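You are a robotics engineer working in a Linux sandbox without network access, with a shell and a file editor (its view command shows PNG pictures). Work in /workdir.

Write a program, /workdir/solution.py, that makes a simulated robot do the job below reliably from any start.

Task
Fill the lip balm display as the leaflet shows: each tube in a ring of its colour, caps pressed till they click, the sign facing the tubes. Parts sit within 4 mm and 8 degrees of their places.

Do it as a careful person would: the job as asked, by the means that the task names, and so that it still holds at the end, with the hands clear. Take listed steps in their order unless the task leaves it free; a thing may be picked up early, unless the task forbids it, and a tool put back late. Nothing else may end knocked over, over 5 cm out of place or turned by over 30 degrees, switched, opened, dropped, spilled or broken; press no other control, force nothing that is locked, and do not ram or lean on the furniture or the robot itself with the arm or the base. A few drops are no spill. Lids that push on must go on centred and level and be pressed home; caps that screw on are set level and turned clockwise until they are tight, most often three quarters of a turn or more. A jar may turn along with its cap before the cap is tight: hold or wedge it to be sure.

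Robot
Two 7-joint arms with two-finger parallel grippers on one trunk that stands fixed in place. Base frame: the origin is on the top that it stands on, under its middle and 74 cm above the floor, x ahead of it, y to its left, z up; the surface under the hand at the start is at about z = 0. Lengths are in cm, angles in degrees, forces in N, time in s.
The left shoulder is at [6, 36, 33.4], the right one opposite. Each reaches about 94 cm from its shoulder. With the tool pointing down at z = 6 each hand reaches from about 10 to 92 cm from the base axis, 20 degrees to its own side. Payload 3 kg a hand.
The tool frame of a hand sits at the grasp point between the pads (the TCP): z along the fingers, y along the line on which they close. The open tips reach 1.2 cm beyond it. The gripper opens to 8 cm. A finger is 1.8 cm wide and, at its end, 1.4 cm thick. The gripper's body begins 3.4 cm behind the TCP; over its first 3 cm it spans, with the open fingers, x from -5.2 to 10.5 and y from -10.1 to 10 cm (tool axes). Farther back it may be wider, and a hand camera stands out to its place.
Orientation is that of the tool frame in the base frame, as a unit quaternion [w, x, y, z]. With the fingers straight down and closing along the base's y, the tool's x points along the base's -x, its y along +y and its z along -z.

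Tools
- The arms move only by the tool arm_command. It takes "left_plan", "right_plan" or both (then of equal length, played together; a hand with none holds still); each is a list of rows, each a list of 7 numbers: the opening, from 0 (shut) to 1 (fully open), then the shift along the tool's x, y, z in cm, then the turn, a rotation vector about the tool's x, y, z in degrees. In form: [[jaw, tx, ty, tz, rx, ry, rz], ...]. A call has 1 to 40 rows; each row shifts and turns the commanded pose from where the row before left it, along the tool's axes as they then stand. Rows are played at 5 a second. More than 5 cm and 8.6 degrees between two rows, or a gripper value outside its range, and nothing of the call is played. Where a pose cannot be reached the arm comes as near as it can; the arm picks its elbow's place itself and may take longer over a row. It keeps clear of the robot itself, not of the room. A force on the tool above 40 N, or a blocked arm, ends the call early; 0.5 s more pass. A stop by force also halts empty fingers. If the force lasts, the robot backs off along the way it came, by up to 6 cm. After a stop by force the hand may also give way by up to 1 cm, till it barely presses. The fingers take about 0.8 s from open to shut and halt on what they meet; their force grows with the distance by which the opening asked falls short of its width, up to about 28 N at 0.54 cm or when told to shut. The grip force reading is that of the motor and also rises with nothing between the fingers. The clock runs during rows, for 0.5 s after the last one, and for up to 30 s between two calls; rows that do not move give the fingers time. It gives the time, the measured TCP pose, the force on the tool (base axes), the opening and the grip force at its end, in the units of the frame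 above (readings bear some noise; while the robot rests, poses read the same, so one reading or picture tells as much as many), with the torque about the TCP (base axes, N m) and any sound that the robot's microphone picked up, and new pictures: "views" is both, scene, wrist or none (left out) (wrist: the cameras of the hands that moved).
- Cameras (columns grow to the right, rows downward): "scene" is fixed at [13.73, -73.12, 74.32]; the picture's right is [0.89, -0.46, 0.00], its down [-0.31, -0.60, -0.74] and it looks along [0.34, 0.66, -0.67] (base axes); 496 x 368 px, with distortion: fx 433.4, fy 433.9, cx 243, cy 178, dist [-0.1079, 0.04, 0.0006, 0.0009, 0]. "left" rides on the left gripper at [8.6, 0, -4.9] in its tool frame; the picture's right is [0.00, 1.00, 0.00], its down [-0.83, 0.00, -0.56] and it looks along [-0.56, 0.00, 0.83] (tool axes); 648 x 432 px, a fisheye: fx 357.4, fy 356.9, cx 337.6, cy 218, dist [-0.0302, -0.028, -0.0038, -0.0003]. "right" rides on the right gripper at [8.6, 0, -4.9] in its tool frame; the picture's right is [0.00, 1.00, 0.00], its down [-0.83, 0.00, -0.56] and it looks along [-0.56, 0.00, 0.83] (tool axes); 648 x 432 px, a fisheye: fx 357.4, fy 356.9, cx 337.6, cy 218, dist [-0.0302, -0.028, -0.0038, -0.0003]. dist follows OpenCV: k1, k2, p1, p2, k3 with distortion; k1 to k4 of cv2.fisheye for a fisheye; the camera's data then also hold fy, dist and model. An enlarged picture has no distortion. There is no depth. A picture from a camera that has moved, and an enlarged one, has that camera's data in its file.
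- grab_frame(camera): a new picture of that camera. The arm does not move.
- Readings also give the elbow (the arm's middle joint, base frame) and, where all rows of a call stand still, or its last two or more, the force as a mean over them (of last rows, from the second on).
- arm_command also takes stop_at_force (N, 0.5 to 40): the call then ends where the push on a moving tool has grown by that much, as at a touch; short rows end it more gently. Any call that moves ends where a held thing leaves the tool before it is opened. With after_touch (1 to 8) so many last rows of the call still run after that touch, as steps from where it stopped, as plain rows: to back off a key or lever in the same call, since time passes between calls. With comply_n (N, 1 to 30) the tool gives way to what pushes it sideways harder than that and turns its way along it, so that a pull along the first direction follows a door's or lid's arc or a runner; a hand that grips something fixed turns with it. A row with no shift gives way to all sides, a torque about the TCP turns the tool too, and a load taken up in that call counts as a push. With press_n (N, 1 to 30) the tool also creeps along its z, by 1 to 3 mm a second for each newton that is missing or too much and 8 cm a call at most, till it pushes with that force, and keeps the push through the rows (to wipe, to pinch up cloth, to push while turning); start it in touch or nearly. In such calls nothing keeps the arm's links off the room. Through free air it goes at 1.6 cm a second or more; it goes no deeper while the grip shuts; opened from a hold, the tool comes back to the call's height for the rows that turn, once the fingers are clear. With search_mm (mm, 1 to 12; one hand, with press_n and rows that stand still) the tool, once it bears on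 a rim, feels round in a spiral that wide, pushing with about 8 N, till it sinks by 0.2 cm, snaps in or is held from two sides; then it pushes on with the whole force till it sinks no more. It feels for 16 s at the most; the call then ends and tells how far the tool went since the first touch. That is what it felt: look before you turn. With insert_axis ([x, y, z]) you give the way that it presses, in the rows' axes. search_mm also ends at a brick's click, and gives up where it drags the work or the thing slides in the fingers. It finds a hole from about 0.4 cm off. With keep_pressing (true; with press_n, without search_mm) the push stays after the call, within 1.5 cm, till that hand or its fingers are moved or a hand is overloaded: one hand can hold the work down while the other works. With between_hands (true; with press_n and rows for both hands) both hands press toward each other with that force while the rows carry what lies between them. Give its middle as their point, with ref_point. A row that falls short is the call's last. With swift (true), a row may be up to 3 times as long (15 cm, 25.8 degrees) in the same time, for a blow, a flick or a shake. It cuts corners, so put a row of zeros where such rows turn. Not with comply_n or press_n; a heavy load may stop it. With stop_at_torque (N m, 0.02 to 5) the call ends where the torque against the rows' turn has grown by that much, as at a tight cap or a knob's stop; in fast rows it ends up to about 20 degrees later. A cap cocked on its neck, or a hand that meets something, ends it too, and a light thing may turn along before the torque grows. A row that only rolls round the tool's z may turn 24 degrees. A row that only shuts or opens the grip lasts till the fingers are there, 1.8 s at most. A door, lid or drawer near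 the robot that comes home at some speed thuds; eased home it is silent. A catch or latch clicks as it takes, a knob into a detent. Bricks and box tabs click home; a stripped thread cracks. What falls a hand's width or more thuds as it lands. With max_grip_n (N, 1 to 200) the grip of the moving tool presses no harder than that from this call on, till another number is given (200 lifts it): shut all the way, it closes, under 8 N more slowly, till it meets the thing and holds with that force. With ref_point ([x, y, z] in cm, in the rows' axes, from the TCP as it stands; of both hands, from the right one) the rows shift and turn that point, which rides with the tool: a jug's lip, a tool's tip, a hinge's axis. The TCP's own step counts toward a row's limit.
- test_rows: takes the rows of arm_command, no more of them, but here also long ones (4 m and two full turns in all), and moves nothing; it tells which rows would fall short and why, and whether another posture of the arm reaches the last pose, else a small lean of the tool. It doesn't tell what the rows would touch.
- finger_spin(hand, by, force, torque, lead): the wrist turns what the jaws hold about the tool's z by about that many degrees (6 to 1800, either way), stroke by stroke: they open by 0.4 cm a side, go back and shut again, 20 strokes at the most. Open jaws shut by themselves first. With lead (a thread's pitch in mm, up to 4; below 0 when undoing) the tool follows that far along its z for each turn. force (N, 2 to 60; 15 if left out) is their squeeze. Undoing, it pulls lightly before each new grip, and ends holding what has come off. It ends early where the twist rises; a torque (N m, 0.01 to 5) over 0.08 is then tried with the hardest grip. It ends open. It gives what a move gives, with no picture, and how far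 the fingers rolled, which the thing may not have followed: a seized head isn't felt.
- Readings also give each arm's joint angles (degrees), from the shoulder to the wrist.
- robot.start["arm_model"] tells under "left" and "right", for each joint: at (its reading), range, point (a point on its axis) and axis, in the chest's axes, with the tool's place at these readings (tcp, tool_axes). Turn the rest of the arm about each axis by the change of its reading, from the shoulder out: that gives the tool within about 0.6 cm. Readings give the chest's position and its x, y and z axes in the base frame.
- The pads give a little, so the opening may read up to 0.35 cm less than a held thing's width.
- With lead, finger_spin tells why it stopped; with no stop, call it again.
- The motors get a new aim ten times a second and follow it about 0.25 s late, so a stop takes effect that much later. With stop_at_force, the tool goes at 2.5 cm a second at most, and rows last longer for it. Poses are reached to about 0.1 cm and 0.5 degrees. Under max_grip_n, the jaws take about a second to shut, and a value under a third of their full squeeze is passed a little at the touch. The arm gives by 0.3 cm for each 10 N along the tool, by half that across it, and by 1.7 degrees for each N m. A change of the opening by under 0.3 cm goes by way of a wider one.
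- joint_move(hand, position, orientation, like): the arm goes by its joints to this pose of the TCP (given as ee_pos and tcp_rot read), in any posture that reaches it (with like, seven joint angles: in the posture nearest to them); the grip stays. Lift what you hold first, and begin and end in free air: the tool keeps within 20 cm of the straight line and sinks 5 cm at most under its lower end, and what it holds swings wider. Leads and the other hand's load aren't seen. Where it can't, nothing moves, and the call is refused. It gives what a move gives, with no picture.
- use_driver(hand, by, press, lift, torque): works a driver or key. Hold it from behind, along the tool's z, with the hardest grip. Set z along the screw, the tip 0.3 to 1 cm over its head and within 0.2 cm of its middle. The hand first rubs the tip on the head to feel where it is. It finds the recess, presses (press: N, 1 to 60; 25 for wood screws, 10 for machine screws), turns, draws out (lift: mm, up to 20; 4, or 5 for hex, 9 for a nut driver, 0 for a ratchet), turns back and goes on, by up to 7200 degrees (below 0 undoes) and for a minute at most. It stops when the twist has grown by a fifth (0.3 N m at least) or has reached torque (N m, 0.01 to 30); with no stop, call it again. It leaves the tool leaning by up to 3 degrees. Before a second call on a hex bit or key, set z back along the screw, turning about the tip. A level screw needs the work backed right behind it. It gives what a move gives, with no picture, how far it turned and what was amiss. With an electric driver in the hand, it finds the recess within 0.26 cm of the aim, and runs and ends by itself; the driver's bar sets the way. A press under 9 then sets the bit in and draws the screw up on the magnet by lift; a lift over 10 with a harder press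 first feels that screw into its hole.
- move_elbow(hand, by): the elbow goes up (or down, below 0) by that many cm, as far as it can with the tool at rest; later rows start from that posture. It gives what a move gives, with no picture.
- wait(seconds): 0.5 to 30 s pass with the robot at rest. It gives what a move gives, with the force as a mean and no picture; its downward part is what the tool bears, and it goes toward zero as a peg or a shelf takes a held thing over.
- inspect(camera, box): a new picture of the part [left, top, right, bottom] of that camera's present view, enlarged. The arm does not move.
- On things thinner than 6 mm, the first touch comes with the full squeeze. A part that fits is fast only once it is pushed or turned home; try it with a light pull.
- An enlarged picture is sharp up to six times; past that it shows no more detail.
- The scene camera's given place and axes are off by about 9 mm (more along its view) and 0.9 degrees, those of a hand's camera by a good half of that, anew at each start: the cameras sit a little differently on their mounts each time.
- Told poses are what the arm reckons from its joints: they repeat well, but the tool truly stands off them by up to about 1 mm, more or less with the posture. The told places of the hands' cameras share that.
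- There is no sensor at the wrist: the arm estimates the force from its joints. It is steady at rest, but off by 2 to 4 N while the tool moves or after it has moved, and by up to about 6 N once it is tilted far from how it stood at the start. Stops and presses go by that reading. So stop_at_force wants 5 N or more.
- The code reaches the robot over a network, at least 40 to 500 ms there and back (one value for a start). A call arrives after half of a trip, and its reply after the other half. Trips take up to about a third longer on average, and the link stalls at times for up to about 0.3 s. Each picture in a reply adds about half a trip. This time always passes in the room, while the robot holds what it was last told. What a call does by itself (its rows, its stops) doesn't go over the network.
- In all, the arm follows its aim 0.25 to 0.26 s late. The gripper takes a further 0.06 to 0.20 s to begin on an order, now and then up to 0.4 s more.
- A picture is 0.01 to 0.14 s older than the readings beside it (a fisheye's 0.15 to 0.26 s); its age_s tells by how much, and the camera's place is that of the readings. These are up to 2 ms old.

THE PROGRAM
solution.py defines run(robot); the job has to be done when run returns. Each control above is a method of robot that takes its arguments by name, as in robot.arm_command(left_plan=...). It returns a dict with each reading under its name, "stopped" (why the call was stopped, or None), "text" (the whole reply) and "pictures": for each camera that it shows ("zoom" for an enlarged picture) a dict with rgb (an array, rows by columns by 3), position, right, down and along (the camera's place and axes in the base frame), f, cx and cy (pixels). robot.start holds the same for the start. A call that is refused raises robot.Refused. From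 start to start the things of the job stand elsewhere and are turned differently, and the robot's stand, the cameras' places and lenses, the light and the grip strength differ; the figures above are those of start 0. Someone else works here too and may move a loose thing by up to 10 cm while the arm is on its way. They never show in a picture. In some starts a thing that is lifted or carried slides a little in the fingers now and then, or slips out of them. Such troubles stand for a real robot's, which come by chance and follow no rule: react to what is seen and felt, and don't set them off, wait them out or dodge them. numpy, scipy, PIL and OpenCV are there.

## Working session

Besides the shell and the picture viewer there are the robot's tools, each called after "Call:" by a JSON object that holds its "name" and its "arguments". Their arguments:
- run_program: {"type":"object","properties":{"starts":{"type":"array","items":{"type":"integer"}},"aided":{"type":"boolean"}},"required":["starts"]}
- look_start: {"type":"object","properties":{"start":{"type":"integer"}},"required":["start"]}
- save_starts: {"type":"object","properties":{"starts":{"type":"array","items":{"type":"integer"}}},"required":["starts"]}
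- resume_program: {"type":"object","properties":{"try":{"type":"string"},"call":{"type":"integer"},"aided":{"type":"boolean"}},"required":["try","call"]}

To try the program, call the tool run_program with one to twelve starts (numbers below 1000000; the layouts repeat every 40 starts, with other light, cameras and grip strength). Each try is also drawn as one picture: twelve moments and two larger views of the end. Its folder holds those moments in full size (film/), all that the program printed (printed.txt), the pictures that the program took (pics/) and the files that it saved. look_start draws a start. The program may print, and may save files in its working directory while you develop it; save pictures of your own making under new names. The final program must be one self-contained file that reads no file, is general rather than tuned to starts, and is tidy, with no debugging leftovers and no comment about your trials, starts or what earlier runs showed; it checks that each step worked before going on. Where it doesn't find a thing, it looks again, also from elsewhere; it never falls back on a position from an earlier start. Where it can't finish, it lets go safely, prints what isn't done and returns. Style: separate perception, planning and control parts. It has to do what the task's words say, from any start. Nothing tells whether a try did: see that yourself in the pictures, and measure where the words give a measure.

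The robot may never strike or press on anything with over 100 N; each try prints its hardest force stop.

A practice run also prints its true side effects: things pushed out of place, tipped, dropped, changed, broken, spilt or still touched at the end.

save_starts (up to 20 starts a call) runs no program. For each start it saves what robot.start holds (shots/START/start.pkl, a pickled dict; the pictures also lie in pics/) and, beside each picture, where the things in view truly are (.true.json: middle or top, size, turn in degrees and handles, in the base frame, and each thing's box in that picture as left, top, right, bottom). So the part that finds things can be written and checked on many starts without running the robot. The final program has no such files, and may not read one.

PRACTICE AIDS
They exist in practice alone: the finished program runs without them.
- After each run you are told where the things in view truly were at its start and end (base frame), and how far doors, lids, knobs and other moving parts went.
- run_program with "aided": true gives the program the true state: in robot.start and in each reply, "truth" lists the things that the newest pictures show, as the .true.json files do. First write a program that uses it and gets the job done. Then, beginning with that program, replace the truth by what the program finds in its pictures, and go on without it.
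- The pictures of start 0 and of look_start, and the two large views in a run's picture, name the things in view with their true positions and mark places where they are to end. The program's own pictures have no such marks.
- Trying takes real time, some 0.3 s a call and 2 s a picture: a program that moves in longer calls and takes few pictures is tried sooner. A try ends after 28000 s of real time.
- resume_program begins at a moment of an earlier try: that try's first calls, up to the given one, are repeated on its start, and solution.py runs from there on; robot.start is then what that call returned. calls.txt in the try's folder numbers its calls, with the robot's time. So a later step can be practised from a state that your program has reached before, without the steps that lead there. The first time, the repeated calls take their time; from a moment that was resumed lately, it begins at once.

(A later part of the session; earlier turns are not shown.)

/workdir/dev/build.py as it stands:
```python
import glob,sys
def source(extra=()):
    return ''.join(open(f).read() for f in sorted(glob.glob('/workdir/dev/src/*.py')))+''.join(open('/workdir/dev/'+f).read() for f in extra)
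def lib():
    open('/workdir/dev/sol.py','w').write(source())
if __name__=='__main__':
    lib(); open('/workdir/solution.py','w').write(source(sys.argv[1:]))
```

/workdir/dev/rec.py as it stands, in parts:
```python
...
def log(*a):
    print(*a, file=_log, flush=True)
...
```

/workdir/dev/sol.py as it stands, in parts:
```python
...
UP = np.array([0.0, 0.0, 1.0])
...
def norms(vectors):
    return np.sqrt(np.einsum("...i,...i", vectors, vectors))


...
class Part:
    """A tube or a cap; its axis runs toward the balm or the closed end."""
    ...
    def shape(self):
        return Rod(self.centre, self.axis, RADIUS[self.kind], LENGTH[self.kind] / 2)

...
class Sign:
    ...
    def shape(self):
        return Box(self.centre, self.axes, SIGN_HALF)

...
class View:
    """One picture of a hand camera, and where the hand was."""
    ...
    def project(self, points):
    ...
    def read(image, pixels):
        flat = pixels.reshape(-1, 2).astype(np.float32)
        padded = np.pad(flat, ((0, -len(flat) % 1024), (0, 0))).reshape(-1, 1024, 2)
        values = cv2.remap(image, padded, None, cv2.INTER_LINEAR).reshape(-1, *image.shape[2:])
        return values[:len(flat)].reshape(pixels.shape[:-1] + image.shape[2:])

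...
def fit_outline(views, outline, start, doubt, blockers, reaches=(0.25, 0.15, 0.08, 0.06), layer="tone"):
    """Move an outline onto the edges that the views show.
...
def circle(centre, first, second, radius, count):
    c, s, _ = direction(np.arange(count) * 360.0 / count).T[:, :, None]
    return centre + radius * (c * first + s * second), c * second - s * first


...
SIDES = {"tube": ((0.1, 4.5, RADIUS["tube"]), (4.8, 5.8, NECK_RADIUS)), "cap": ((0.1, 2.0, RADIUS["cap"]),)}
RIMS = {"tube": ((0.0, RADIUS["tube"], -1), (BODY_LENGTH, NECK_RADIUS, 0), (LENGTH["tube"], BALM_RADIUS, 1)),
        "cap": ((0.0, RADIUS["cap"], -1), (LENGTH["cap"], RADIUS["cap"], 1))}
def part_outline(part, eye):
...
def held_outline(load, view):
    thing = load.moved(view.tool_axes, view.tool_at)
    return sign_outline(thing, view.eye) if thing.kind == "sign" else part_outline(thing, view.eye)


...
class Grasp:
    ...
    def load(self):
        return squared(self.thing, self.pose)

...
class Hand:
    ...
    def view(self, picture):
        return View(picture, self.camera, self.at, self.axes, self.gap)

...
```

```bash
cd /workdir/runs && awk '/attempt.*sign/{f=1} f' 013_start46/log.txt | head -48 | sed 's/ q \[[^]]*\]//' | cut -c1-190; awk '/attempt.*sign/{f=1} f' 013_start41/log.txt | grep -v "arm l [0-9]*  " | sed 's/ q \[[^]]*\]//' | cut -c1-190
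```

```text
attempt @375 sign None
  #376 t672 arm r 8  [40.0, 0.73, 31.01] F [-1.5, 0.0, -1.0] g 2.24
  #377 t678 arm r 23  [31.81, -66.52, 31.89] F [-2.2, -1.1, 0.9] g 2.24
pick @378 left sign [43.44 23.49  6.59] pose [43.44 23.49 11.29] 90 0.0 gap 2.0 cost 2.0
  #379 t682 arm l 16  [37.46, 23.51, 19.18] F [-0.3, 1.6, -1.0] g 2.05
  #380 p090 
  #381 t684 arm l 4  [43.54, 23.56, 19.26] F [-0.9, -0.4, -0.6] g 2.05
  #382 p091 
    measure_sign [43.53 23.5   6.52] -89.7 sup 0.92 err [ 0.03 -0.    0.02] yaw -90.0 tilt 0
  #383 t686 arm l 4  [43.52, 23.4, 14.61] F [-1.5, 0.7, 0.9] g 2.05
  #384 t688 arm l 3  [43.45, 23.55, 14.29] F [-0.8, 0.1, 0.9] g 2.05
  #385 t690 arm l 9 {'stop_at_force': 8.0} [43.55, 23.45, 11.32] F [0.0, -0.1, 0.1] g 2.05
  #386 t692 arm l 2  [43.55, 23.45, 11.32] F [-0.8, 0.6, -0.2] g 0.36
  #387 t694 arm l 6  [43.59, 23.41, 14.88] F [-2.2, -1.0, -1.6] g 0.3
fit @387
  #389 t696 arm l 4  [43.54, 23.44, 22.3] F [-1.7, -0.4, -1.5] g 0.3
  #390 t702 arm l 25  [31.61, -5.73, 22.45] F [0.0, 1.0, -0.3] g 0.3
  #391 t703 arm l 3  [31.78, -5.83, 21.85] F [-0.3, 0.2, -0.4] g 0.3
  #392 p092 
    measure_load [-0.05 -0.17  4.99] -0.2 d [ 0.01 -0.19  0.19] 0.0 sup 0.50 err [-0.19  0.05  1.56] yaw 90.0 tilt 0 own 0.1
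    measure_block [37.27 -5.76 -0.02] 90.68 d [-0.06  0.03 -0.06] sup 1.00 err [-0.03  0.04 -0.02] yaw 91.0 tilt 0
  #393 t705 arm l 5  [31.82, -5.8, 16.94] F [-1.1, -0.4, -0.2] g 0.3
  #394 p093 
    measure_load [ 0.02 -0.18  5.11] -0.1 d [ 0.07 -0.01  0.12] 0.1 sup 0.57 err [-0.16  0.15  1.43] yaw 90.0 tilt 0 own 0.2
    measure_block [37.28 -5.78 -0.02] 90.68 d [ 0.02 -0.02 -0.  ] sup 0.99 err [-0.02  0.02 -0.02] yaw 91.0 tilt 0
  #395 t707 arm l 3  [31.89, -5.84, 16.53] F [-0.6, -0.4, 0.1] g 0.3
  #396 t709 arm l 3  [31.88, -5.88, 16.05] F [0.0, -0.1, 0.5] g 0.3
  #397 t710 arm l 12 {'stop_at_force': 9.0} [31.95, -5.96, 15.6] F [-0.4, -0.9, 1.1] g 0.3 stopped in row 6 (left hand): the force on the tool changed by as much as was asked; the commanded 
  #398 t712 arm l 5  [31.89, -5.93, 17.22] F [-0.4, -1.1, -1.4] g 0.3
  #399 t714 arm l 3  [31.86, -5.82, 16.99] F [-0.3, 0.1, 0.1] g 0.3
  #400 p094 
    measure_load [ 0.09 -0.26  5.38] -0.6 d [ 0.07 -0.08  0.27] 0.4 sup 0.65 err [-0.18  0.18  1.21] yaw 91.0 tilt 0 own 0.4
    measure_block [37.26 -5.78 -0.02] 90.68 d [-0.02  0.   -0.  ] sup 0.98 err [-0.04  0.02 -0.02] yaw 91.0 tilt 0
  #401 t716 arm l 3  [31.9, -5.97, 16.78] F [-1.4, 1.2, 0.2] g 0.3
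  #402 t717 arm l 3  [31.9, -6.0, 16.35] F [-1.6, 0.1, 0.0] g 0.3
  #403 t719 arm l 12 {'stop_at_force': 9.0} [31.98, -5.98, 15.61] F [-0.3, 0.4, 0.2] g 0.3 stopped in row 7 (left hand): the force on the tool changed by as much as was asked; the commanded 
  #404 t721 arm l 5  [31.94, -6.0, 17.19] F [-1.4, 0.2, -1.8] g 0.3
  #405 t722 arm l 3  [31.91, -6.0, 17.4] F [-0.8, -0.4, -1.3] g 0.3
  #406 p095 
    measure_load [ 0.14 -0.32  5.07] -1.1 d [ 0.05 -0.06 -0.31] 0.5 sup 0.65 err [-0.21  0.18  1.53] yaw 91.0 tilt 1 own 0.6
    measure_block [37.26 -5.77 -0.02] 90.67 d [-0.01  0.   -0.  ] sup 0.98 err [-0.04  0.03 -0.02] yaw 91.0 tilt 0
  #407 t724 arm l 3  [31.94, -6.11, 16.37] F [-0.9, 0.8, -0.7] g 0.3
  #408 t726 arm l 3  [31.99, -6.01, 16.05] F [-1.3, 0.8, -0.3] g 0.3
  #409 t728 arm l 12 {'stop_at_force': 9.0} [32.06, -6.05, 15.7] F [-1.2, 1.0, 2.1] g 0.3 stopped in row 5 (left hand): the force on the tool changed by as much as was asked; the commanded p
  #410 t729 arm l 5  [31.99, -6.08, 17.31] F [-0.7, 0.6, -1.6] g 0.3
TROUBLE the sign does not go into its place
recover @410
attempt @410 sign None
attempt @439 sign None
  #440 t710 arm r 8  [36.68, -10.39, 31.01] F [-0.9, 0.3, 0.6] g 2.26
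  #441 t711 arm r 3  [36.65, -10.25, 31.0] F [-1.6, 1.5, 0.2] g 2.26
  #442 t713 joi r 0 {'hand': 'right', 'position': [36.65, -10.25, 31.0], 'orientation': [0.001, 0.833, -0.554, -0.002], 'like': [40.00950600112385, -23.532168598313458, -0.000346786837310441
pick @443 right sign [43.43 18.51  6.41] pose [43.43 18.51 11.11] 90 0.0 gap 2.0 cost 0.0
  #444 t716 arm r 12  [37.45, 18.48, 19.03] F [-0.2, 0.6, 0.7] g 1.96
  #445 p106 
  #446 t718 arm r 4  [43.49, 18.47, 19.15] F [-1.7, -0.2, 1.8] g 1.96
  #447 p107 
    measure_sign [43.52 18.36  6.41] -90.1 sup 0.90 err [ 0.02 -0.14 -0.09] yaw -90.0 tilt 0
  #448 t719 arm r 4  [43.5, 18.38, 14.43] F [-0.8, -2.3, 0.7] g 1.96
  #449 t721 arm r 3  [43.48, 18.38, 14.09] F [0.0, -0.9, 0.7] g 1.96
  #450 t723 arm r 9 {'stop_at_force': 8.0} [43.56, 18.38, 11.18] F [-1.1, 0.0, -0.1] g 1.96
  #451 t724 arm r 2  [43.56, 18.38, 11.18] F [-1.5, 0.0, 0.2] g 0.36
  #452 t726 arm r 6  [43.51, 18.35, 14.63] F [-1.7, -1.0, -0.3] g 0.36
fit @452
  #454 t727 arm r 3  [43.48, 18.37, 19.14] F [-1.3, 1.0, -1.3] g 0.36
  #455 t730 arm r 12  [27.7, -3.48, 21.58] F [0.3, 1.8, 0.0] g 0.36
  #456 p108 
    measure_load [-0.15  0.03  4.94] 0.9 d [-0.16 -0.01  0.17] 0.9 sup 0.86 err [-0.03 -0.07 -0.26] yaw -18.0 tilt 0 own 1.1
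    measure_block [26.07 -8.89 -0.1 ] -17.72 d [-0.03  0.02  0.  ] sup 0.95 err [-0.03 -0.09 -0.1 ] yaw -18.0 tilt 0
  #457 t732 arm r 5  [28.01, -3.6, 16.83] F [-0.4, 0.5, 0.9] g 0.36
  #458 p109 
    measure_load [-0.12  0.06  5.  ] 1.0 d [0.02 0.03 0.06] 0.1 sup 0.84 err [-0.09 -0.08 -0.27] yaw -18.0 tilt 1 own 0.3
    measure_block [26.05 -8.92 -0.1 ] -17.72 d [-0.03 -0.03  0.  ] sup 0.96 err [-0.05 -0.12 -0.1 ] yaw -18.0 tilt 0
  #459 t733 arm r 3  [28.0, -3.6, 16.32] F [0.2, 0.1, 0.4] g 0.36
  #460 t734 arm r 3  [27.99, -3.6, 15.9] F [-0.7, -1.1, -0.2] g 0.36
  #461 t737 arm r 12 {'stop_at_force': 9.0} [27.9, -3.55, 13.79] F [-1.2, -0.9, 1.8] g 0.36
  #462 t738 arm r 2  [27.89, -3.57, 13.76] F [-0.4, 0.7, 1.6] g 1.06
  #463 t740 arm r 6  [27.91, -3.55, 18.78] F [-1.2, 0.0, 1.0] g 1.06
  #464 p110 [247, 100, 433, 286]
  #465 t742 arm r 6  [28.64, -3.0, 31.01] F [-0.5, -2.5, 0.8] g 1.06
  #466 t748 arm r 29  [31.52, -66.68, 32.04] F [-0.5, -0.4, 2.4] g 1.06
```

```bash
cd /workdir/runs && for s in 40 41 43 46; do echo == $s; grep -E "measure_load|^attempt" 013_start$s/log.txt | python -c "
import sys,re
o=''
for l in sys.stdin:
    if l.startswith('attempt'): o+='\n'+' '.join(l.split()[2:])
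    else:
        m=re.search(r'load (\[.*?\]) (\S+) d .* sup (\S+) err (\[.*?\]).*tilt (\S+) own (\S+)',l)
        if m: o+=f' | {m[1]} s{m[3]} e{m[4]} t{m[5]}/{m[6]}'
print('\n'.join(re.sub(' +',' ',x)[:150] for x in o.split('\n') if '|' in x))"; done
```

```text
== 40
tube 0 | [-0.1 -0.14 1.28] s0.66 e[-0.13 -0.18 -0.01] t0/0.6 | [-0.03 -0.11 1.19] s0.94 e[-0.13 -0.09 0.06] t1/0.2
tube 1 | [-0.01 -0.1 1.16] s0.64 e[ 0.08 -0.03 0.08] t0/0.4 | [ 0.01 -0.06 1.16] s0.89 e[ 0.07 0.03 -0. ] t0/1.2
tube 2 | [0.34 0. 1.08] s0.87 e[-0.17 0.23 0.05] t1/0.4 | [ 0.44 -0.03 0.97] s0.93 e[-0.13 0.18 0.1 ] t1/0.5
tube 3 | [ 0.13 -0.12 1.16] s0.70 e[-0.11 -0.1 0.03] t1/3.0 | [ 0.22 -0.08 1.06] s0.91 e[-0.08 -0.02 0.15] t3/1.0
cap 0 | [ 0.06 -0.07 0.68] s0.67 e[ 0.1 0.03 -0.07] t0/3.1 | [-0.04 -0.1 0.69] s0.73 e[ 0.06 0.12 -0.13] t3/0.7
cap 1 | [-0.05 -0.1 0.85] s0.82 e[ 0.07 0.08 -0.08] t0/3.1 | [-0.07 -0.12 0.85] s0.69 e[ 0.16 0.14 -0.16] t3/0.3
cap 2 | [ 0.11 -0.14 0.64] s0.84 e[-0.14 -0.1 -0.03] t0/4.6 | [ 0.09 -0.11 0.6 ] s0.69 e[-0.08 -0.1 0.02] t4/0.4
cap 3 | [-0.06 -0.13 0.73] s0.76 e[-0.15 -0.17 -0. ] t0/4.3 | [ 0.03 -0.12 0.64] s0.84 e[-0.17 -0.09 -0. ] t5/1.2
tube 4 | [-0.02 -0.1 1.21] s0.74 e[-0.04 0.08 -0.01] t0/2.3 | [ 0.06 -0.04 1.2 ] s0.99 e[ 0.05 0.05 -0.01] t2/1.3
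tube 5 | [ 0.13 -0.05 1.2 ] s0.84 e[-0.27 -0.01 0.03] t0/1.4 | [ 0.24 -0.03 1.15] s0.85 e[-0.12 -0.02 0.05] t1/0.2 | [ 0.26 -0.05 1.11] s0.83 e[-0.14 
tube 6 | [ 0.05 -0. 1.2 ] s0.85 e[-0.23 -0.01 -0.06] t0/1.6 | [ 0.15 -0.02 1.14] s0.85 e[-0.16 0.04 -0.01] t2/0.3 | [ 0.19 -0.04 1.15] s0.85 e[-0.15 0
cap 4 | [-0.17 -0.07 0.76] s0.71 e[-0.22 -0.07 -0.11] t0/4.5 | [-0.15 -0.09 0.71] s0.81 e[-0.3 -0.08 -0.08] t4/0.5
cap 5 | [-0.05 0.01 0.76] s0.72 e[ 0.15 0.06 -0.11] t1/2.4 | [-0.14 -0.03 0.8 ] s0.76 e[ 0.23 0.12 -0.1 ] t2/1.6
== 41
tube 0 | [-0.03 -0.04 1.33] s0.85 e[-0.01 0.06 -0.12] t0/1.5 | [0.03 0. 1.27] s0.93 e[ 0.02 -0.04 0. ] t2/0.5
tube 1 | [-0.28 -0.08 1.34] s0.96 e[-0.22 0.01 -0.16] t0/1.5 | [-0.2 -0.08 1.26] s0.90 e[-0.17 0.04 -0.17] t2/0.6
tube 2 | [-0.03 -0.07 1.46] s0.85 e[-0.29 -0.11 -0.15] t0/1.9 | [ 0.12 -0.09 1.36] s0.79 e[-0.15 0.01 -0.07] t2/0.6
tube 3 | [ 0.04 -0.04 1.28] s0.76 e[ 0.02 -0.01 -0.08] t0/2.0 | [ 0.02 -0.03 1.23] s0.80 e[ 0. 0.01 -0.02] t2/0.7
cap 0 | [-0.15 -0.03 0.76] s0.72 e[-0.13 -0.08 -0.21] t0/3.4 | [-0.19 -0.07 0.77] s0.76 e[-0.16 -0.04 -0.13] t3/0.4
cap 1 | [-0.27 -0.01 0.98] s0.83 e[-0.08 0.19 -0.3 ] t0/3.5 | [-0.31 -0. 0.96] s0.78 e[-0.1 0.23 -0.26] t4/0.6
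cap 2 | [-0.02 -0.02 0.77] s0.80 e[ 0.01 -0.09 -0.19] t0/3.5 | [-0.07 -0.02 0.8 ] s0.74 e[ 0. -0.18 -0.23] t4/0.5
cap 3 | [-0.09 -0.06 0.79] s0.67 e[-0. -0.09 -0.21] t0/3.6 | [-0.14 -0.03 0.8 ] s0.81 e[-0.05 -0.16 -0.21] t3/0.1
tube 4 | [-0.02 -0.04 1.24] s0.97 e[-0.1 -0.06 -0.06] t0/1.9 | [ 0. -0.06 1.17] s0.87 e[-0.06 -0.02 -0.02] t2/0.4
tube 5 | [-0.19 -0.1 1.4 ] s0.91 e[-0.2 -0.11 -0.18] t0/1.0 | [-0.08 -0.04 1.26] s0.98 e[-0.11 -0.06 -0.1 ] t1/0.3
tube 6 | [-0.5 -0.02 0.78] s0.88 e[-0.01 -0.02 0.15] t0/1.4
tube 6 | [-0.25 -0.09 1.36] s0.86 e[-0.17 -0.14 -0.22] t0/1.2 | [-0.23 -0.07 1.31] s0.91 e[-0.12 -0.1 -0.09] t1/0.4
cap 4 | [ 0.11 -0.1 0.65] s0.78 e[-0.13 -0.01 -0.11] t0/1.8 | [ 0.02 -0.06 0.65] s0.80 e[-0.07 -0.01 -0.05] t2/0.6
cap 5 | [-0.11 -0.09 1.45] s0.80 e[-0.19 -0.01 -0.24] t0/4.5 | [-0.13 -0.04 1.44] s0.83 e[-0.23 -0.05 -0.16] t4/0.6
cap 6 | [-0.17 -0.01 1.54] s0.80 e[-0.01 0.12 -0.3 ] t0/4.5 | [-0.21 -0.05 1.53] s0.78 e[-0. 0.16 -0.18] t4/0.1
sign None | [-0.15 0.03 4.94] s0.86 e[-0.03 -0.07 -0.26] t0/1.1 | [-0.12 0.06 5. ] s0.84 e[-0.09 -0.08 -0.27] t1/0.3
== 43
tube 0 | [-0.08 0. 1.3 ] s0.77 e[-0.09 -0.11 -0.03] t0/0.5 | [0.04 0.03 1.15] s0.95 e[ 0.06 -0.01 0.03] t1/0.7
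tube 1 | [-0.06 0.02 1.27] s0.77 e[-0.01 -0.03 -0.08] t0/0.2 | [0.04 0.03 1.15] s0.86 e[0.03 0.01 0.09] t0/1.3
tube 2 | [ 0.01 -0.01 1.2 ] s0.70 e[-0.04 0.04 0.02] t1/0.7 | [0.08 0.05 1.1 ] s0.90 e[0.09 0.06 0.1 ] t1/0.9
tube 3 | [-0.19 -0.01 1.11] s0.82 e[-0.02 -0.09 -0.02] t0/0.9 | [-0.09 0.05 1.02] s0.98 e[ 0.03 -0.04 0.11] t1/0.7
cap 0 | [-0.06 0.03 0.83] s0.87 e[-0.02 -0.12 -0.19] t0/4.0 | [-0.11 0.04 0.79] s0.85 e[-0.1 -0.2 -0.1] t4/0.3
cap 1 | [-0.11 -0.01 0.74] s0.84 e[-0.08 -0.07 -0.1 ] t0/4.2 | [-0.15 0.08 0.76] s0.82 e[-0.02 -0.18 -0.15] t4/0.2
cap 2 | [-0.12 -0.03 0.89] s0.85 e[ 0.07 0.02 -0.22] t0/4.2 | [-0.15 -0.03 0.91] s0.76 e[ 0.05 0.14 -0.26] t4/0.3
cap 3 | [-0.08 -0.01 0.84] s0.90 e[ 0.03 0.07 -0.19] t0/2.5 | [-0.04 -0.01 0.79] s0.85 e[ 0.03 0.04 -0.11] t2/0.7
tube 4 | [ 0.01 -0.08 1.34] s0.74 e[ 0.04 -0.1 -0.04] t1/2.4 | [ 0.12 -0.08 1.26] s0.88 e[-0.11 -0.07 0.07] t2/0.1
tube 5 | [ 0.07 -0.01 1.26] s0.73 e[-0.06 0.01 -0.05] t0/1.6 | [ 0.21 -0. 1.17] s0.91 e[0.03 0.06 0. ] t2/0.4
tube 6 | [-0.21 -0.08 1.27] s0.74 e[ 0.1 -0.1 -0.14] t0/0.7 | [-0.09 -0.04 1.18] s0.76 e[ 0.05 -0.02 -0.03] t1/0.9
cap 4 | [-0.22 0.01 0.74] s0.68 e[-0.07 0.05 -0.06] t1/2.4 | [-0.25 0.05 0.73] s0.61 e[ 0.04 0.08 -0.06] t3/0.8
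== 46
tube 0 | [ 0.01 -0.05 1.18] s0.84 e[-0.03 -0.05 0.03] t1/2.0 | [-0.01 -0.04 1.14] s0.87 e[-0.05 -0.02 0.06] t2/0.2
tube 1 | [ 0.16 -0.01 1.09] s0.71 e[0.01 0.01 0.07] t0/1.0 | [ 0.17 -0.02 1.03] s0.94 e[-0.01 0.01 0.09] t1/0.7
tube 2 | [ 0.15 -0.06 1.09] s0.79 e[-0.01 0.07 0.13] t0/2.2 | [ 0.12 -0.04 1.12] s0.86 e[-0.05 0.07 0.08] t2/0.1
tube 3 | [ 0.02 -0.05 1.28] s0.82 e[-0.09 -0.03 0.03] t0/0.6 | [ 0.06 -0.07 1.22] s0.93 e[-0.08 0.02 0.08] t1/1.0
cap 0 | [0.03 0.04 0.73] s0.74 e[-0.02 0.09 0. ] t0/3.7 | [-0.02 0.03 0.75] s0.74 e[ 0.05 0.12 -0.04] t4/0.3
cap 1 | [-0.12 -0.08 0.74] s0.63 e[-0.07 -0.12 -0.11] t0/3.0 | [-0.11 -0.04 0.69] s0.68 e[-0.01 -0.1 -0.09] t3/1.2
cap 2 | [ 0.09 -0.01 0.66] s0.80 e[ 0.06 0.04 -0.05] t0/2.9 | [ 0.01 -0.01 0.67] s0.67 e[-0.01 0.11 -0.03] t3/0.5
cap 3 | [-0.07 -0.06 0.75] s0.72 e[-0.03 -0.15 -0.11] t0/4.6 | [-0.06 -0.03 0.69] s0.71 e[-0.01 -0.17 -0.12] t4/0.5
tube 4 | [ 0.04 -0.1 1.2 ] s0.71 e[-0.04 -0.06 0.09] t0/1.8 | [ 0.08 -0.08 1.14] s0.86 e[-0.05 -0.11 0.11] t2/0.0
tube 5 | [ 0.04 -0.09 1.16] s0.68 e[ 0.1 -0.08 -0. ] t0/2.0 | [ 0.11 -0.07 1.07] s0.89 e[-0.02 -0.01 0.06] t2/0.6
tube 6 | [-0.12 -0.02 1.01] s0.93 e[-0. -0.06 0.16] t0/1.6 | [-0.18 0.03 1.07] s0.95 e[0.01 0.01 0.1 ] t2/0.3
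cap 4 | [-0.11 -0.07 0.71] s0.76 e[-0.11 0.1 -0.11] t0/3.6 | [-0.09 -0.05 0.69] s0.78 e[-0.13 0.09 -0.09] t3/0.4
cap 5 | [-0.01 0.01 1.43] s0.84 e[ 0.05 0.2 -0.08] t0/4.1 | [-0.08 0.04 1.4 ] s0.84 e[ 0.01 0.17 -0.12] t4/0.2
cap 6 | [-0.31 0.03 0.77] s0.84 e[-0.01 0.01 -0.06] t1/3.8 | [-0.28 0.05 0.68] s0.60 e[ 0.03 -0.04 0.03] t4/2.4
sign None | [-0.05 -0.17 4.99] s0.50 e[-0.19 0.05 1.56] t0/0.1 | [ 0.02 -0.18 5.11] s0.57 e[-0.16 0.15 1.43] t0/0.2 | [ 0.09 -0.26 5.38] s0.65 e[-0.18
sign None | [ 0.16 -0.37 4.71] s0.78 e[-0.27 0.26 1.89] t1/0.5 | [ 0.25 -0.44 4.42] s0.69 e[-0.3 0.28 2.23] t2/1.0 | [ 0.16 -0.41 4.12] s0.77 e[-0.23 
sign None | [ 0.23 -0.39 3.7 ] s0.72 e[-0.26 0.12 2.36] t1/0.4 | [ 0.27 -0.4 3.58] s0.82 e[-0.28 0.17 2.41] t2/0.3
sign None | [ 0.34 -0.42 3.28] s0.79 e[-0.32 0.15 2.23] t1/0.6 | [ 0.33 -0.43 3.22] s0.87 e[-0.23 0.15 2.29] t2/0.3 | [ 0.33 -0.45 3.11] s0.89 e[-0.27
sign None | [ 0.37 -0.46 3.01] s0.87 e[-0.34 0.11 2.51] t1/0.4 | [ 0.42 -0.45 2.84] s0.84 e[-0.28 0.17 2.63] t2/0.4
sign None | [ 0.42 -0.45 2.94] s0.86 e[-0.27 0.1 2.64] t2/0.4 | [ 0.45 -0.48 2.7 ] s0.67 e[-0.37 0.19 2.84] t2/0.3
```

```bash
cd /workdir/dev && cat > rp.py <<'E'
import build; build.lib()
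import sol
from sol import *
import pickle,time,sys,glob,re
np.set_printoptions(precision=2, suppress=True, linewidth=200)
def q2R(q): return Rotation.from_quat([*q[1:],q[0]]).as_matrix()
def unplain(o):
    if isinstance(o,tuple) and o and isinstance(o[0],str) and o[0]=='@':
        import dataclasses
        c=getattr(sol,o[1]); names={f.name for f in dataclasses.fields(c)}
        return c(**{k:unplain(v) for k,v in o[2].items() if k in names})
    if isinstance(o,dict): return {k:unplain(v) for k,v in o.items()}
    if isinstance(o,list): return [unplain(v) for v in o]
    return o
def pic(d,n,cams=None):
    r=pickle.load(open(f'/workdir/runs/{d}/p{n:03d}.pkl','rb')); st=unplain(r['state']); h=r['kw']['camera']
    v=View(list(r['pictures'].values())[0],(cams or st['cams'])[h],np.array(r[h+'_ee_pos']),q2R(r[h+'_tcp_rot']),r[h+'_finger_gap'])
    v.truth=r['truth']; v.scene=st['scene']; v.load=st['loads'][h]; v.hand=h; v.state=st; v.r=r
    return v
def overlay(v,pts,col=(255,0,0),im=None,r=1):
    im=v.picture['rgb'].copy() if im is None else im
    for p in v.project(pts): cv2.circle(im,tuple((p*16).astype(int).tolist()),int(16*r),col,-1,cv2.LINE_AA,4)
    return im
def bright(im,top=235):
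    return np.clip(im.astype(np.float32)*top/np.percentile(im,99.5),0,255).astype(np.uint8)
def sheet(ims,cols,h=400,name='v.png'):
    ims=[cv2.resize(i,(int(i.shape[1]*h/i.shape[0]),h),interpolation=cv2.INTER_AREA) for i in ims]
    rows=[np.hstack(ims[i:i+cols]) for i in range(0,len(ims),cols)]; w=max(r.shape[1] for r in rows)
    cv2.imwrite('/workdir/dev/'+name,np.vstack([np.pad(r,((0,0),(0,w-r.shape[1]),(0,0))) for r in rows])[...,::-1])
def true_part(v,near,kind):
    c=[t for t in v.truth if 'balm' in t['name'] and 'sign' not in t['name'] and ('cap' in t['name'])==(kind=='cap')]
    return min(c,key=lambda t:norms(np.array(t['centre'])-near))
E
cat > t3.py <<'E'
from rp import *
ims=[]
for d,n,c in (('013_start40',83,[18.83,6.35,1.02]),('013_start41',46,[45.68,1.82,1.04]),('013_start43',81,[25.75,29.59,1.01])):
    v=pic(d,n); p=Part('cap','white',np.array(c),UP); P,T,F=part_outline(p,v.eye); print(v.size)
    ims.append(overlay(v,P[F],im=bright(v.picture['rgb'])))
ims.append(bright(pic('013_start40',92).picture['rgb']))
for d,n in (('013_start46',92),('013_start46',93),('013_start41',109)):
    v=pic(d,n); P,T,F=held_outline(v.load,v); ims.append(overlay(v,P[F],im=bright(v.picture['rgb'])))
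sheet(ims,4,420)
E
python t3.py
```

```text
(648, 648)
(648, 648)
(648, 648)
```

View /workdir/dev/v.png

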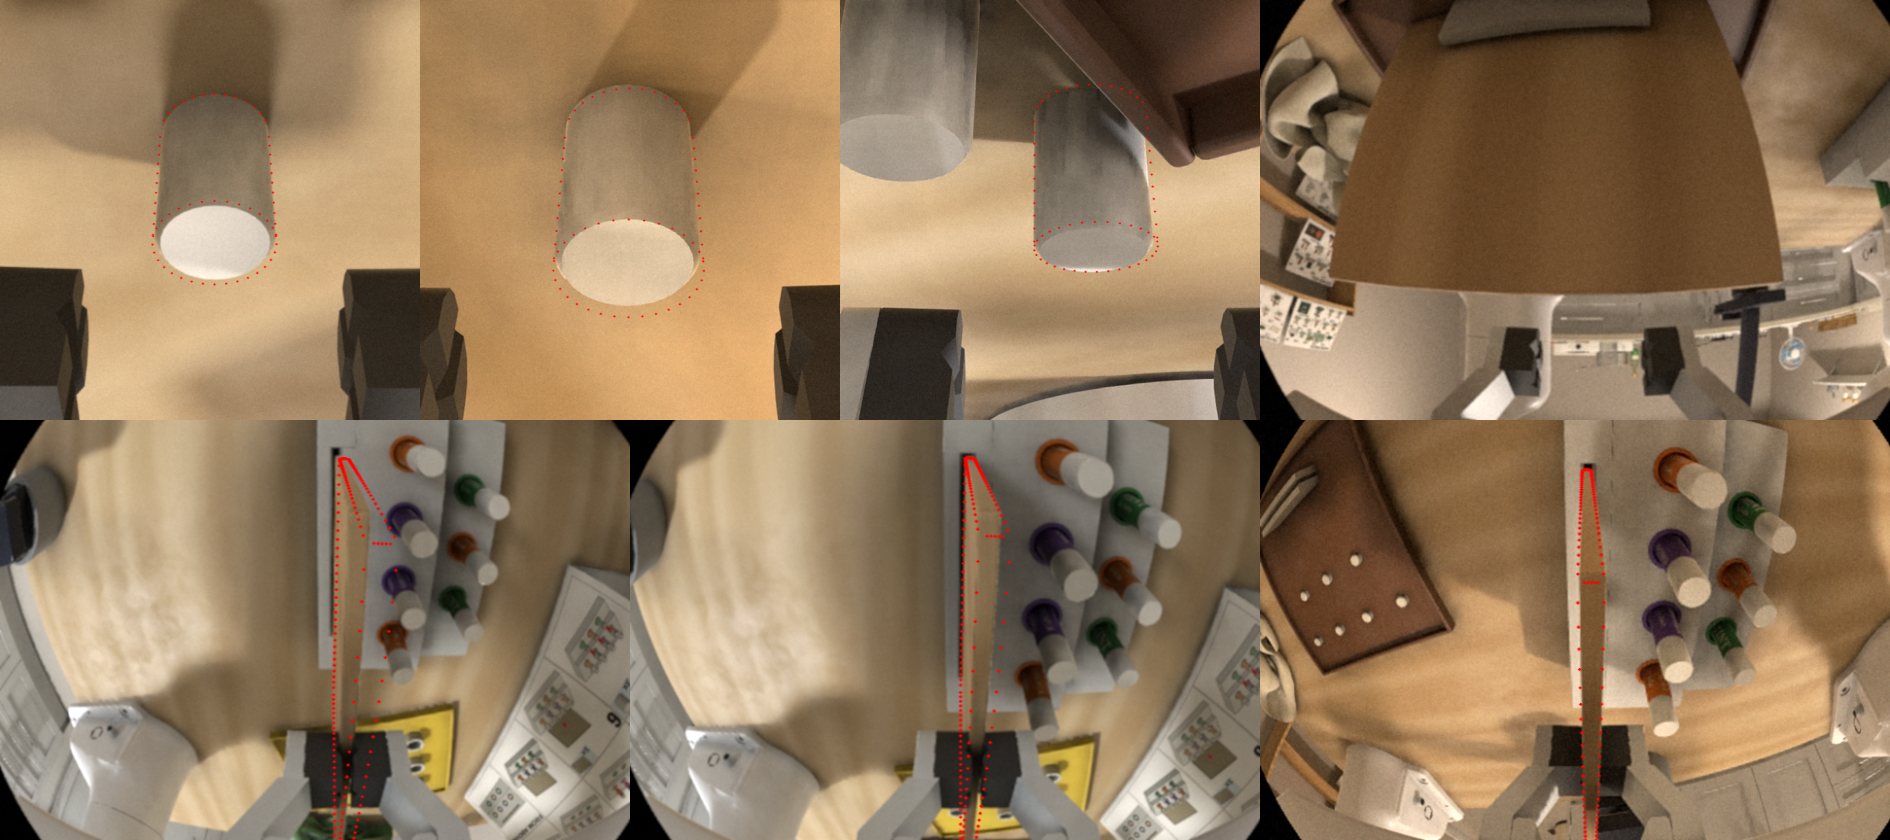

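```bash
cd /workdir/runs && awk '/attempt.*cap 4/{f=1} f' 013_start43/log.txt | grep -vE "p[0-9]{3}|measure_(sign|load|block)" | cut -c1-250 | sed 's/F \[[^]]*\] //' | head -60 | grep -E "^[a-zT]|test|find_parts|reach|#3(1|2)[0-9]" | head -40; grep -E "measure_sign.*sup 0.[5-9]" 013_start43/log.txt | cut -c1-120
```

```text
attempt @309 cap 4
pick @310 right white cap [25.54 29.6   1.05] pose [25.63 29.55  1.74] 150 -20.0 gap 3.3 cost 4.7
  #311 t580 arm r 3  [35.23, -3.89, 11.7] g 3.3 q [6, 8, 39, 149, -8, 26, 64]
  #312 t586 arm r 23  [25.63, 29.54, 11.86] g 3.3 q [20, 62, 61, 96, -42, 50, -59]
  #313 t587 arm r 3  [25.73, 29.51, 8.67] g 3.3 q [21, 65, 59, 95, -44, 48, -60]
    find_parts w(32.5,30.2)0.87 w(29.0,30.3)0.83 w(25.5,29.8)0.79 wL(27.8,18.9)0.45 w(29.7,20.3)0.38 wL(30.6,39.2)0.39 w(25.5,39.8)0.29 wL(27.0,38.3)0.27
  #315 t590 arm r 3  [25.75, 29.6, 5.85] g 3.3 q [23, 67, 56, 94, -45, 46, -60]
  #316 t591 arm r 3  [25.89, 29.63, 4.37] g 3.3 q [24, 68, 55, 93, -45, 45, -60]
look_round @317
  #318 t593 arm r 3  [25.9, 29.66, 7.38] g 3.3 q [22, 66, 57, 94, -44, 47, -61]
  #319 t597 arm r 12  [25.4, 10.11, 30.98] g 3.3 q [-30, 33, 105, 128, -35, 66, -56]
  #320 t598 arm r 3  [25.36, 10.03, 31.0] g 3.3 q [-30, 33, 105, 128, -35, 66, -57]
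  #321 t602 joi r 0 {'hand': 'right', 'position': [25.36, 10.03, 31.0], 'orientation': [0.001, 0.966, -0.26, 0.0], 'like': [67.56919881086347, -7.087240960963656, -0.0006842651365521523, 130.2230935970266, -0.002786349088844668, 56.85452137475162, -8
  #322 t605 arm r 11  [23.86, 19.85, 22.5] g 3.3 q [68, 14, 5, 117, -1, 50, -7]
  #324 t609 arm r 10  [33.12, 23.21, 22.55] g 3.3 q [58, 24, 8, 102, -4, 54, -72]
  #326 t612 arm r 8  [35.31, 29.61, 22.48] g 3.3 q [55, 37, 15, 82, -10, 62, -109]
    find_parts w(25.6,29.6)0.84 w(32.5,30.2)0.77 w(29.1,30.2)0.80 wL(27.5,37.9)0.24 wL(34.6,35.6)0.21 wL(32.6,35.9)0.23
TROUBLE the white cap does not look as it should
recover @327
attempt @327 cap 4
  #328 t618 arm r 10  [26.38, 9.65, 30.89] g 3.3 q [47, -7, 19, 130, 3, 56, -116]
  #329 t624 arm r 31  [31.69, -66.6, 32.11] g 3.3 q [-26, -27, -22, 146, -12, 60, 10]
pick @330 left white cap [25.6  29.6   1.05] pose [25.73 29.53  1.79] 330 30.0 gap 3.3 cost 5.1
    find_parts w(25.8,29.5)0.96 w(29.0,30.4)0.79 w(31.9,36.8)0.22 wL(27.4,38.1)0.21 wL(25.0,40.5)0.22
fit @339
attempt @353 cap 5
TROUBLE no white cap can be picked up
recover @353
attempt @354 cap 5
TROUBLE no white cap can be picked up
recover @354
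attempt @354 cap 5
TROUBLE no white cap can be picked up
recover @354
attempt @354 cap 5
TROUBLE no white cap can be picked up
recover @354
    measure_sign [43.52 18.52  6.56] -89.9 sup 0.71 err [0.02 0.02 0.06] yaw -90.0 tilt 0
```

```bash
cd /workdir/dev && cat > t3.py <<'E'
from rp import *
# joint fit of the cap's profile over all close looks at standing caps and all in-hand looks
V=[]
for d in ('013_start40','013_start41','013_start43','013_start46'):
    Ls=open(f'/workdir/runs/{d}/log.txt').read().split('\n')
    for a,b in zip(Ls,Ls[1:]):
        m=re.match(r'  #\d+ p(\d+) \[',a); k=re.match(r'    measure_part white cap \[(.*?)\]',b)
        if m and k: V.append((pic(d,int(m[1])),np.array(k[1].split(),float)))
print(len(V))
def outline(x,view):
    sol.SIDES['cap']=((0.1,0.9,x[2]),(1.0,1.8,x[3])); sol.RIMS['cap']=((0.0,x[2],-1),(x[5],x[4],1))
    return part_outline(Part('cap','white',np.array([x[0],x[1],z]),UP),view.eye)
R=[]
for v,c in V:
    z=c[2]; f=fit_outline([v],outline,[*c[:2],.83,.82,.76,2.1],[.3,.3,.05,.05,.05,.1],[],(0.15,0.1,0.06,0.04)); R.append([*(f.values[:2]-c[:2]),*f.values[2:],f.support])
R=np.array(R); np.set_printoptions(precision=3); print(np.median(R,0),R.std(0))
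ims=[]
for d,n in (('013_start41',57),('013_start41',58),('013_start43',47),('013_start46',41)):
    ims.append(bright(pic(d,n).picture['rgb']))
sheet(ims,4,450)
E
python t3.py; grep -A22 "attempt.*cap 1" ../runs/013_start41/log.txt | tail -3 | cut -c1-100; grep -E "p05[5-9]" ../runs/013_start41/log.txt
```

```text
30
[ 0.001 -0.002  0.816  0.815  0.737  2.107  0.923] [0.021 0.032 0.007 0.007 0.016 0.024 0.067]
    measure_load [-0.27 -0.01  0.98] 3.3 d [-0.23 -0.01  0.25] 3.6 sup 0.83 err [-0.08  0.19 -0.3 ] 
    measure_block [26.09 -8.9  -0.08] -17.65 d [ 0.08 -0.11  0.04] sup 0.95 err [-0.01 -0.1  -0.08] 
  #212 t369 arm r 5  [24.33, -7.61, 12.38] F [0.8, -0.9, -0.2] g 1.57 q [20, -11, 43, 167, 30, 21, -
  #201 p055 
  #203 p056 [257, 221, 413, 377]
  #211 p057 
  #213 p058 [206, 168, 470, 432]
  #221 p059 [220, 131, 454, 365]
```

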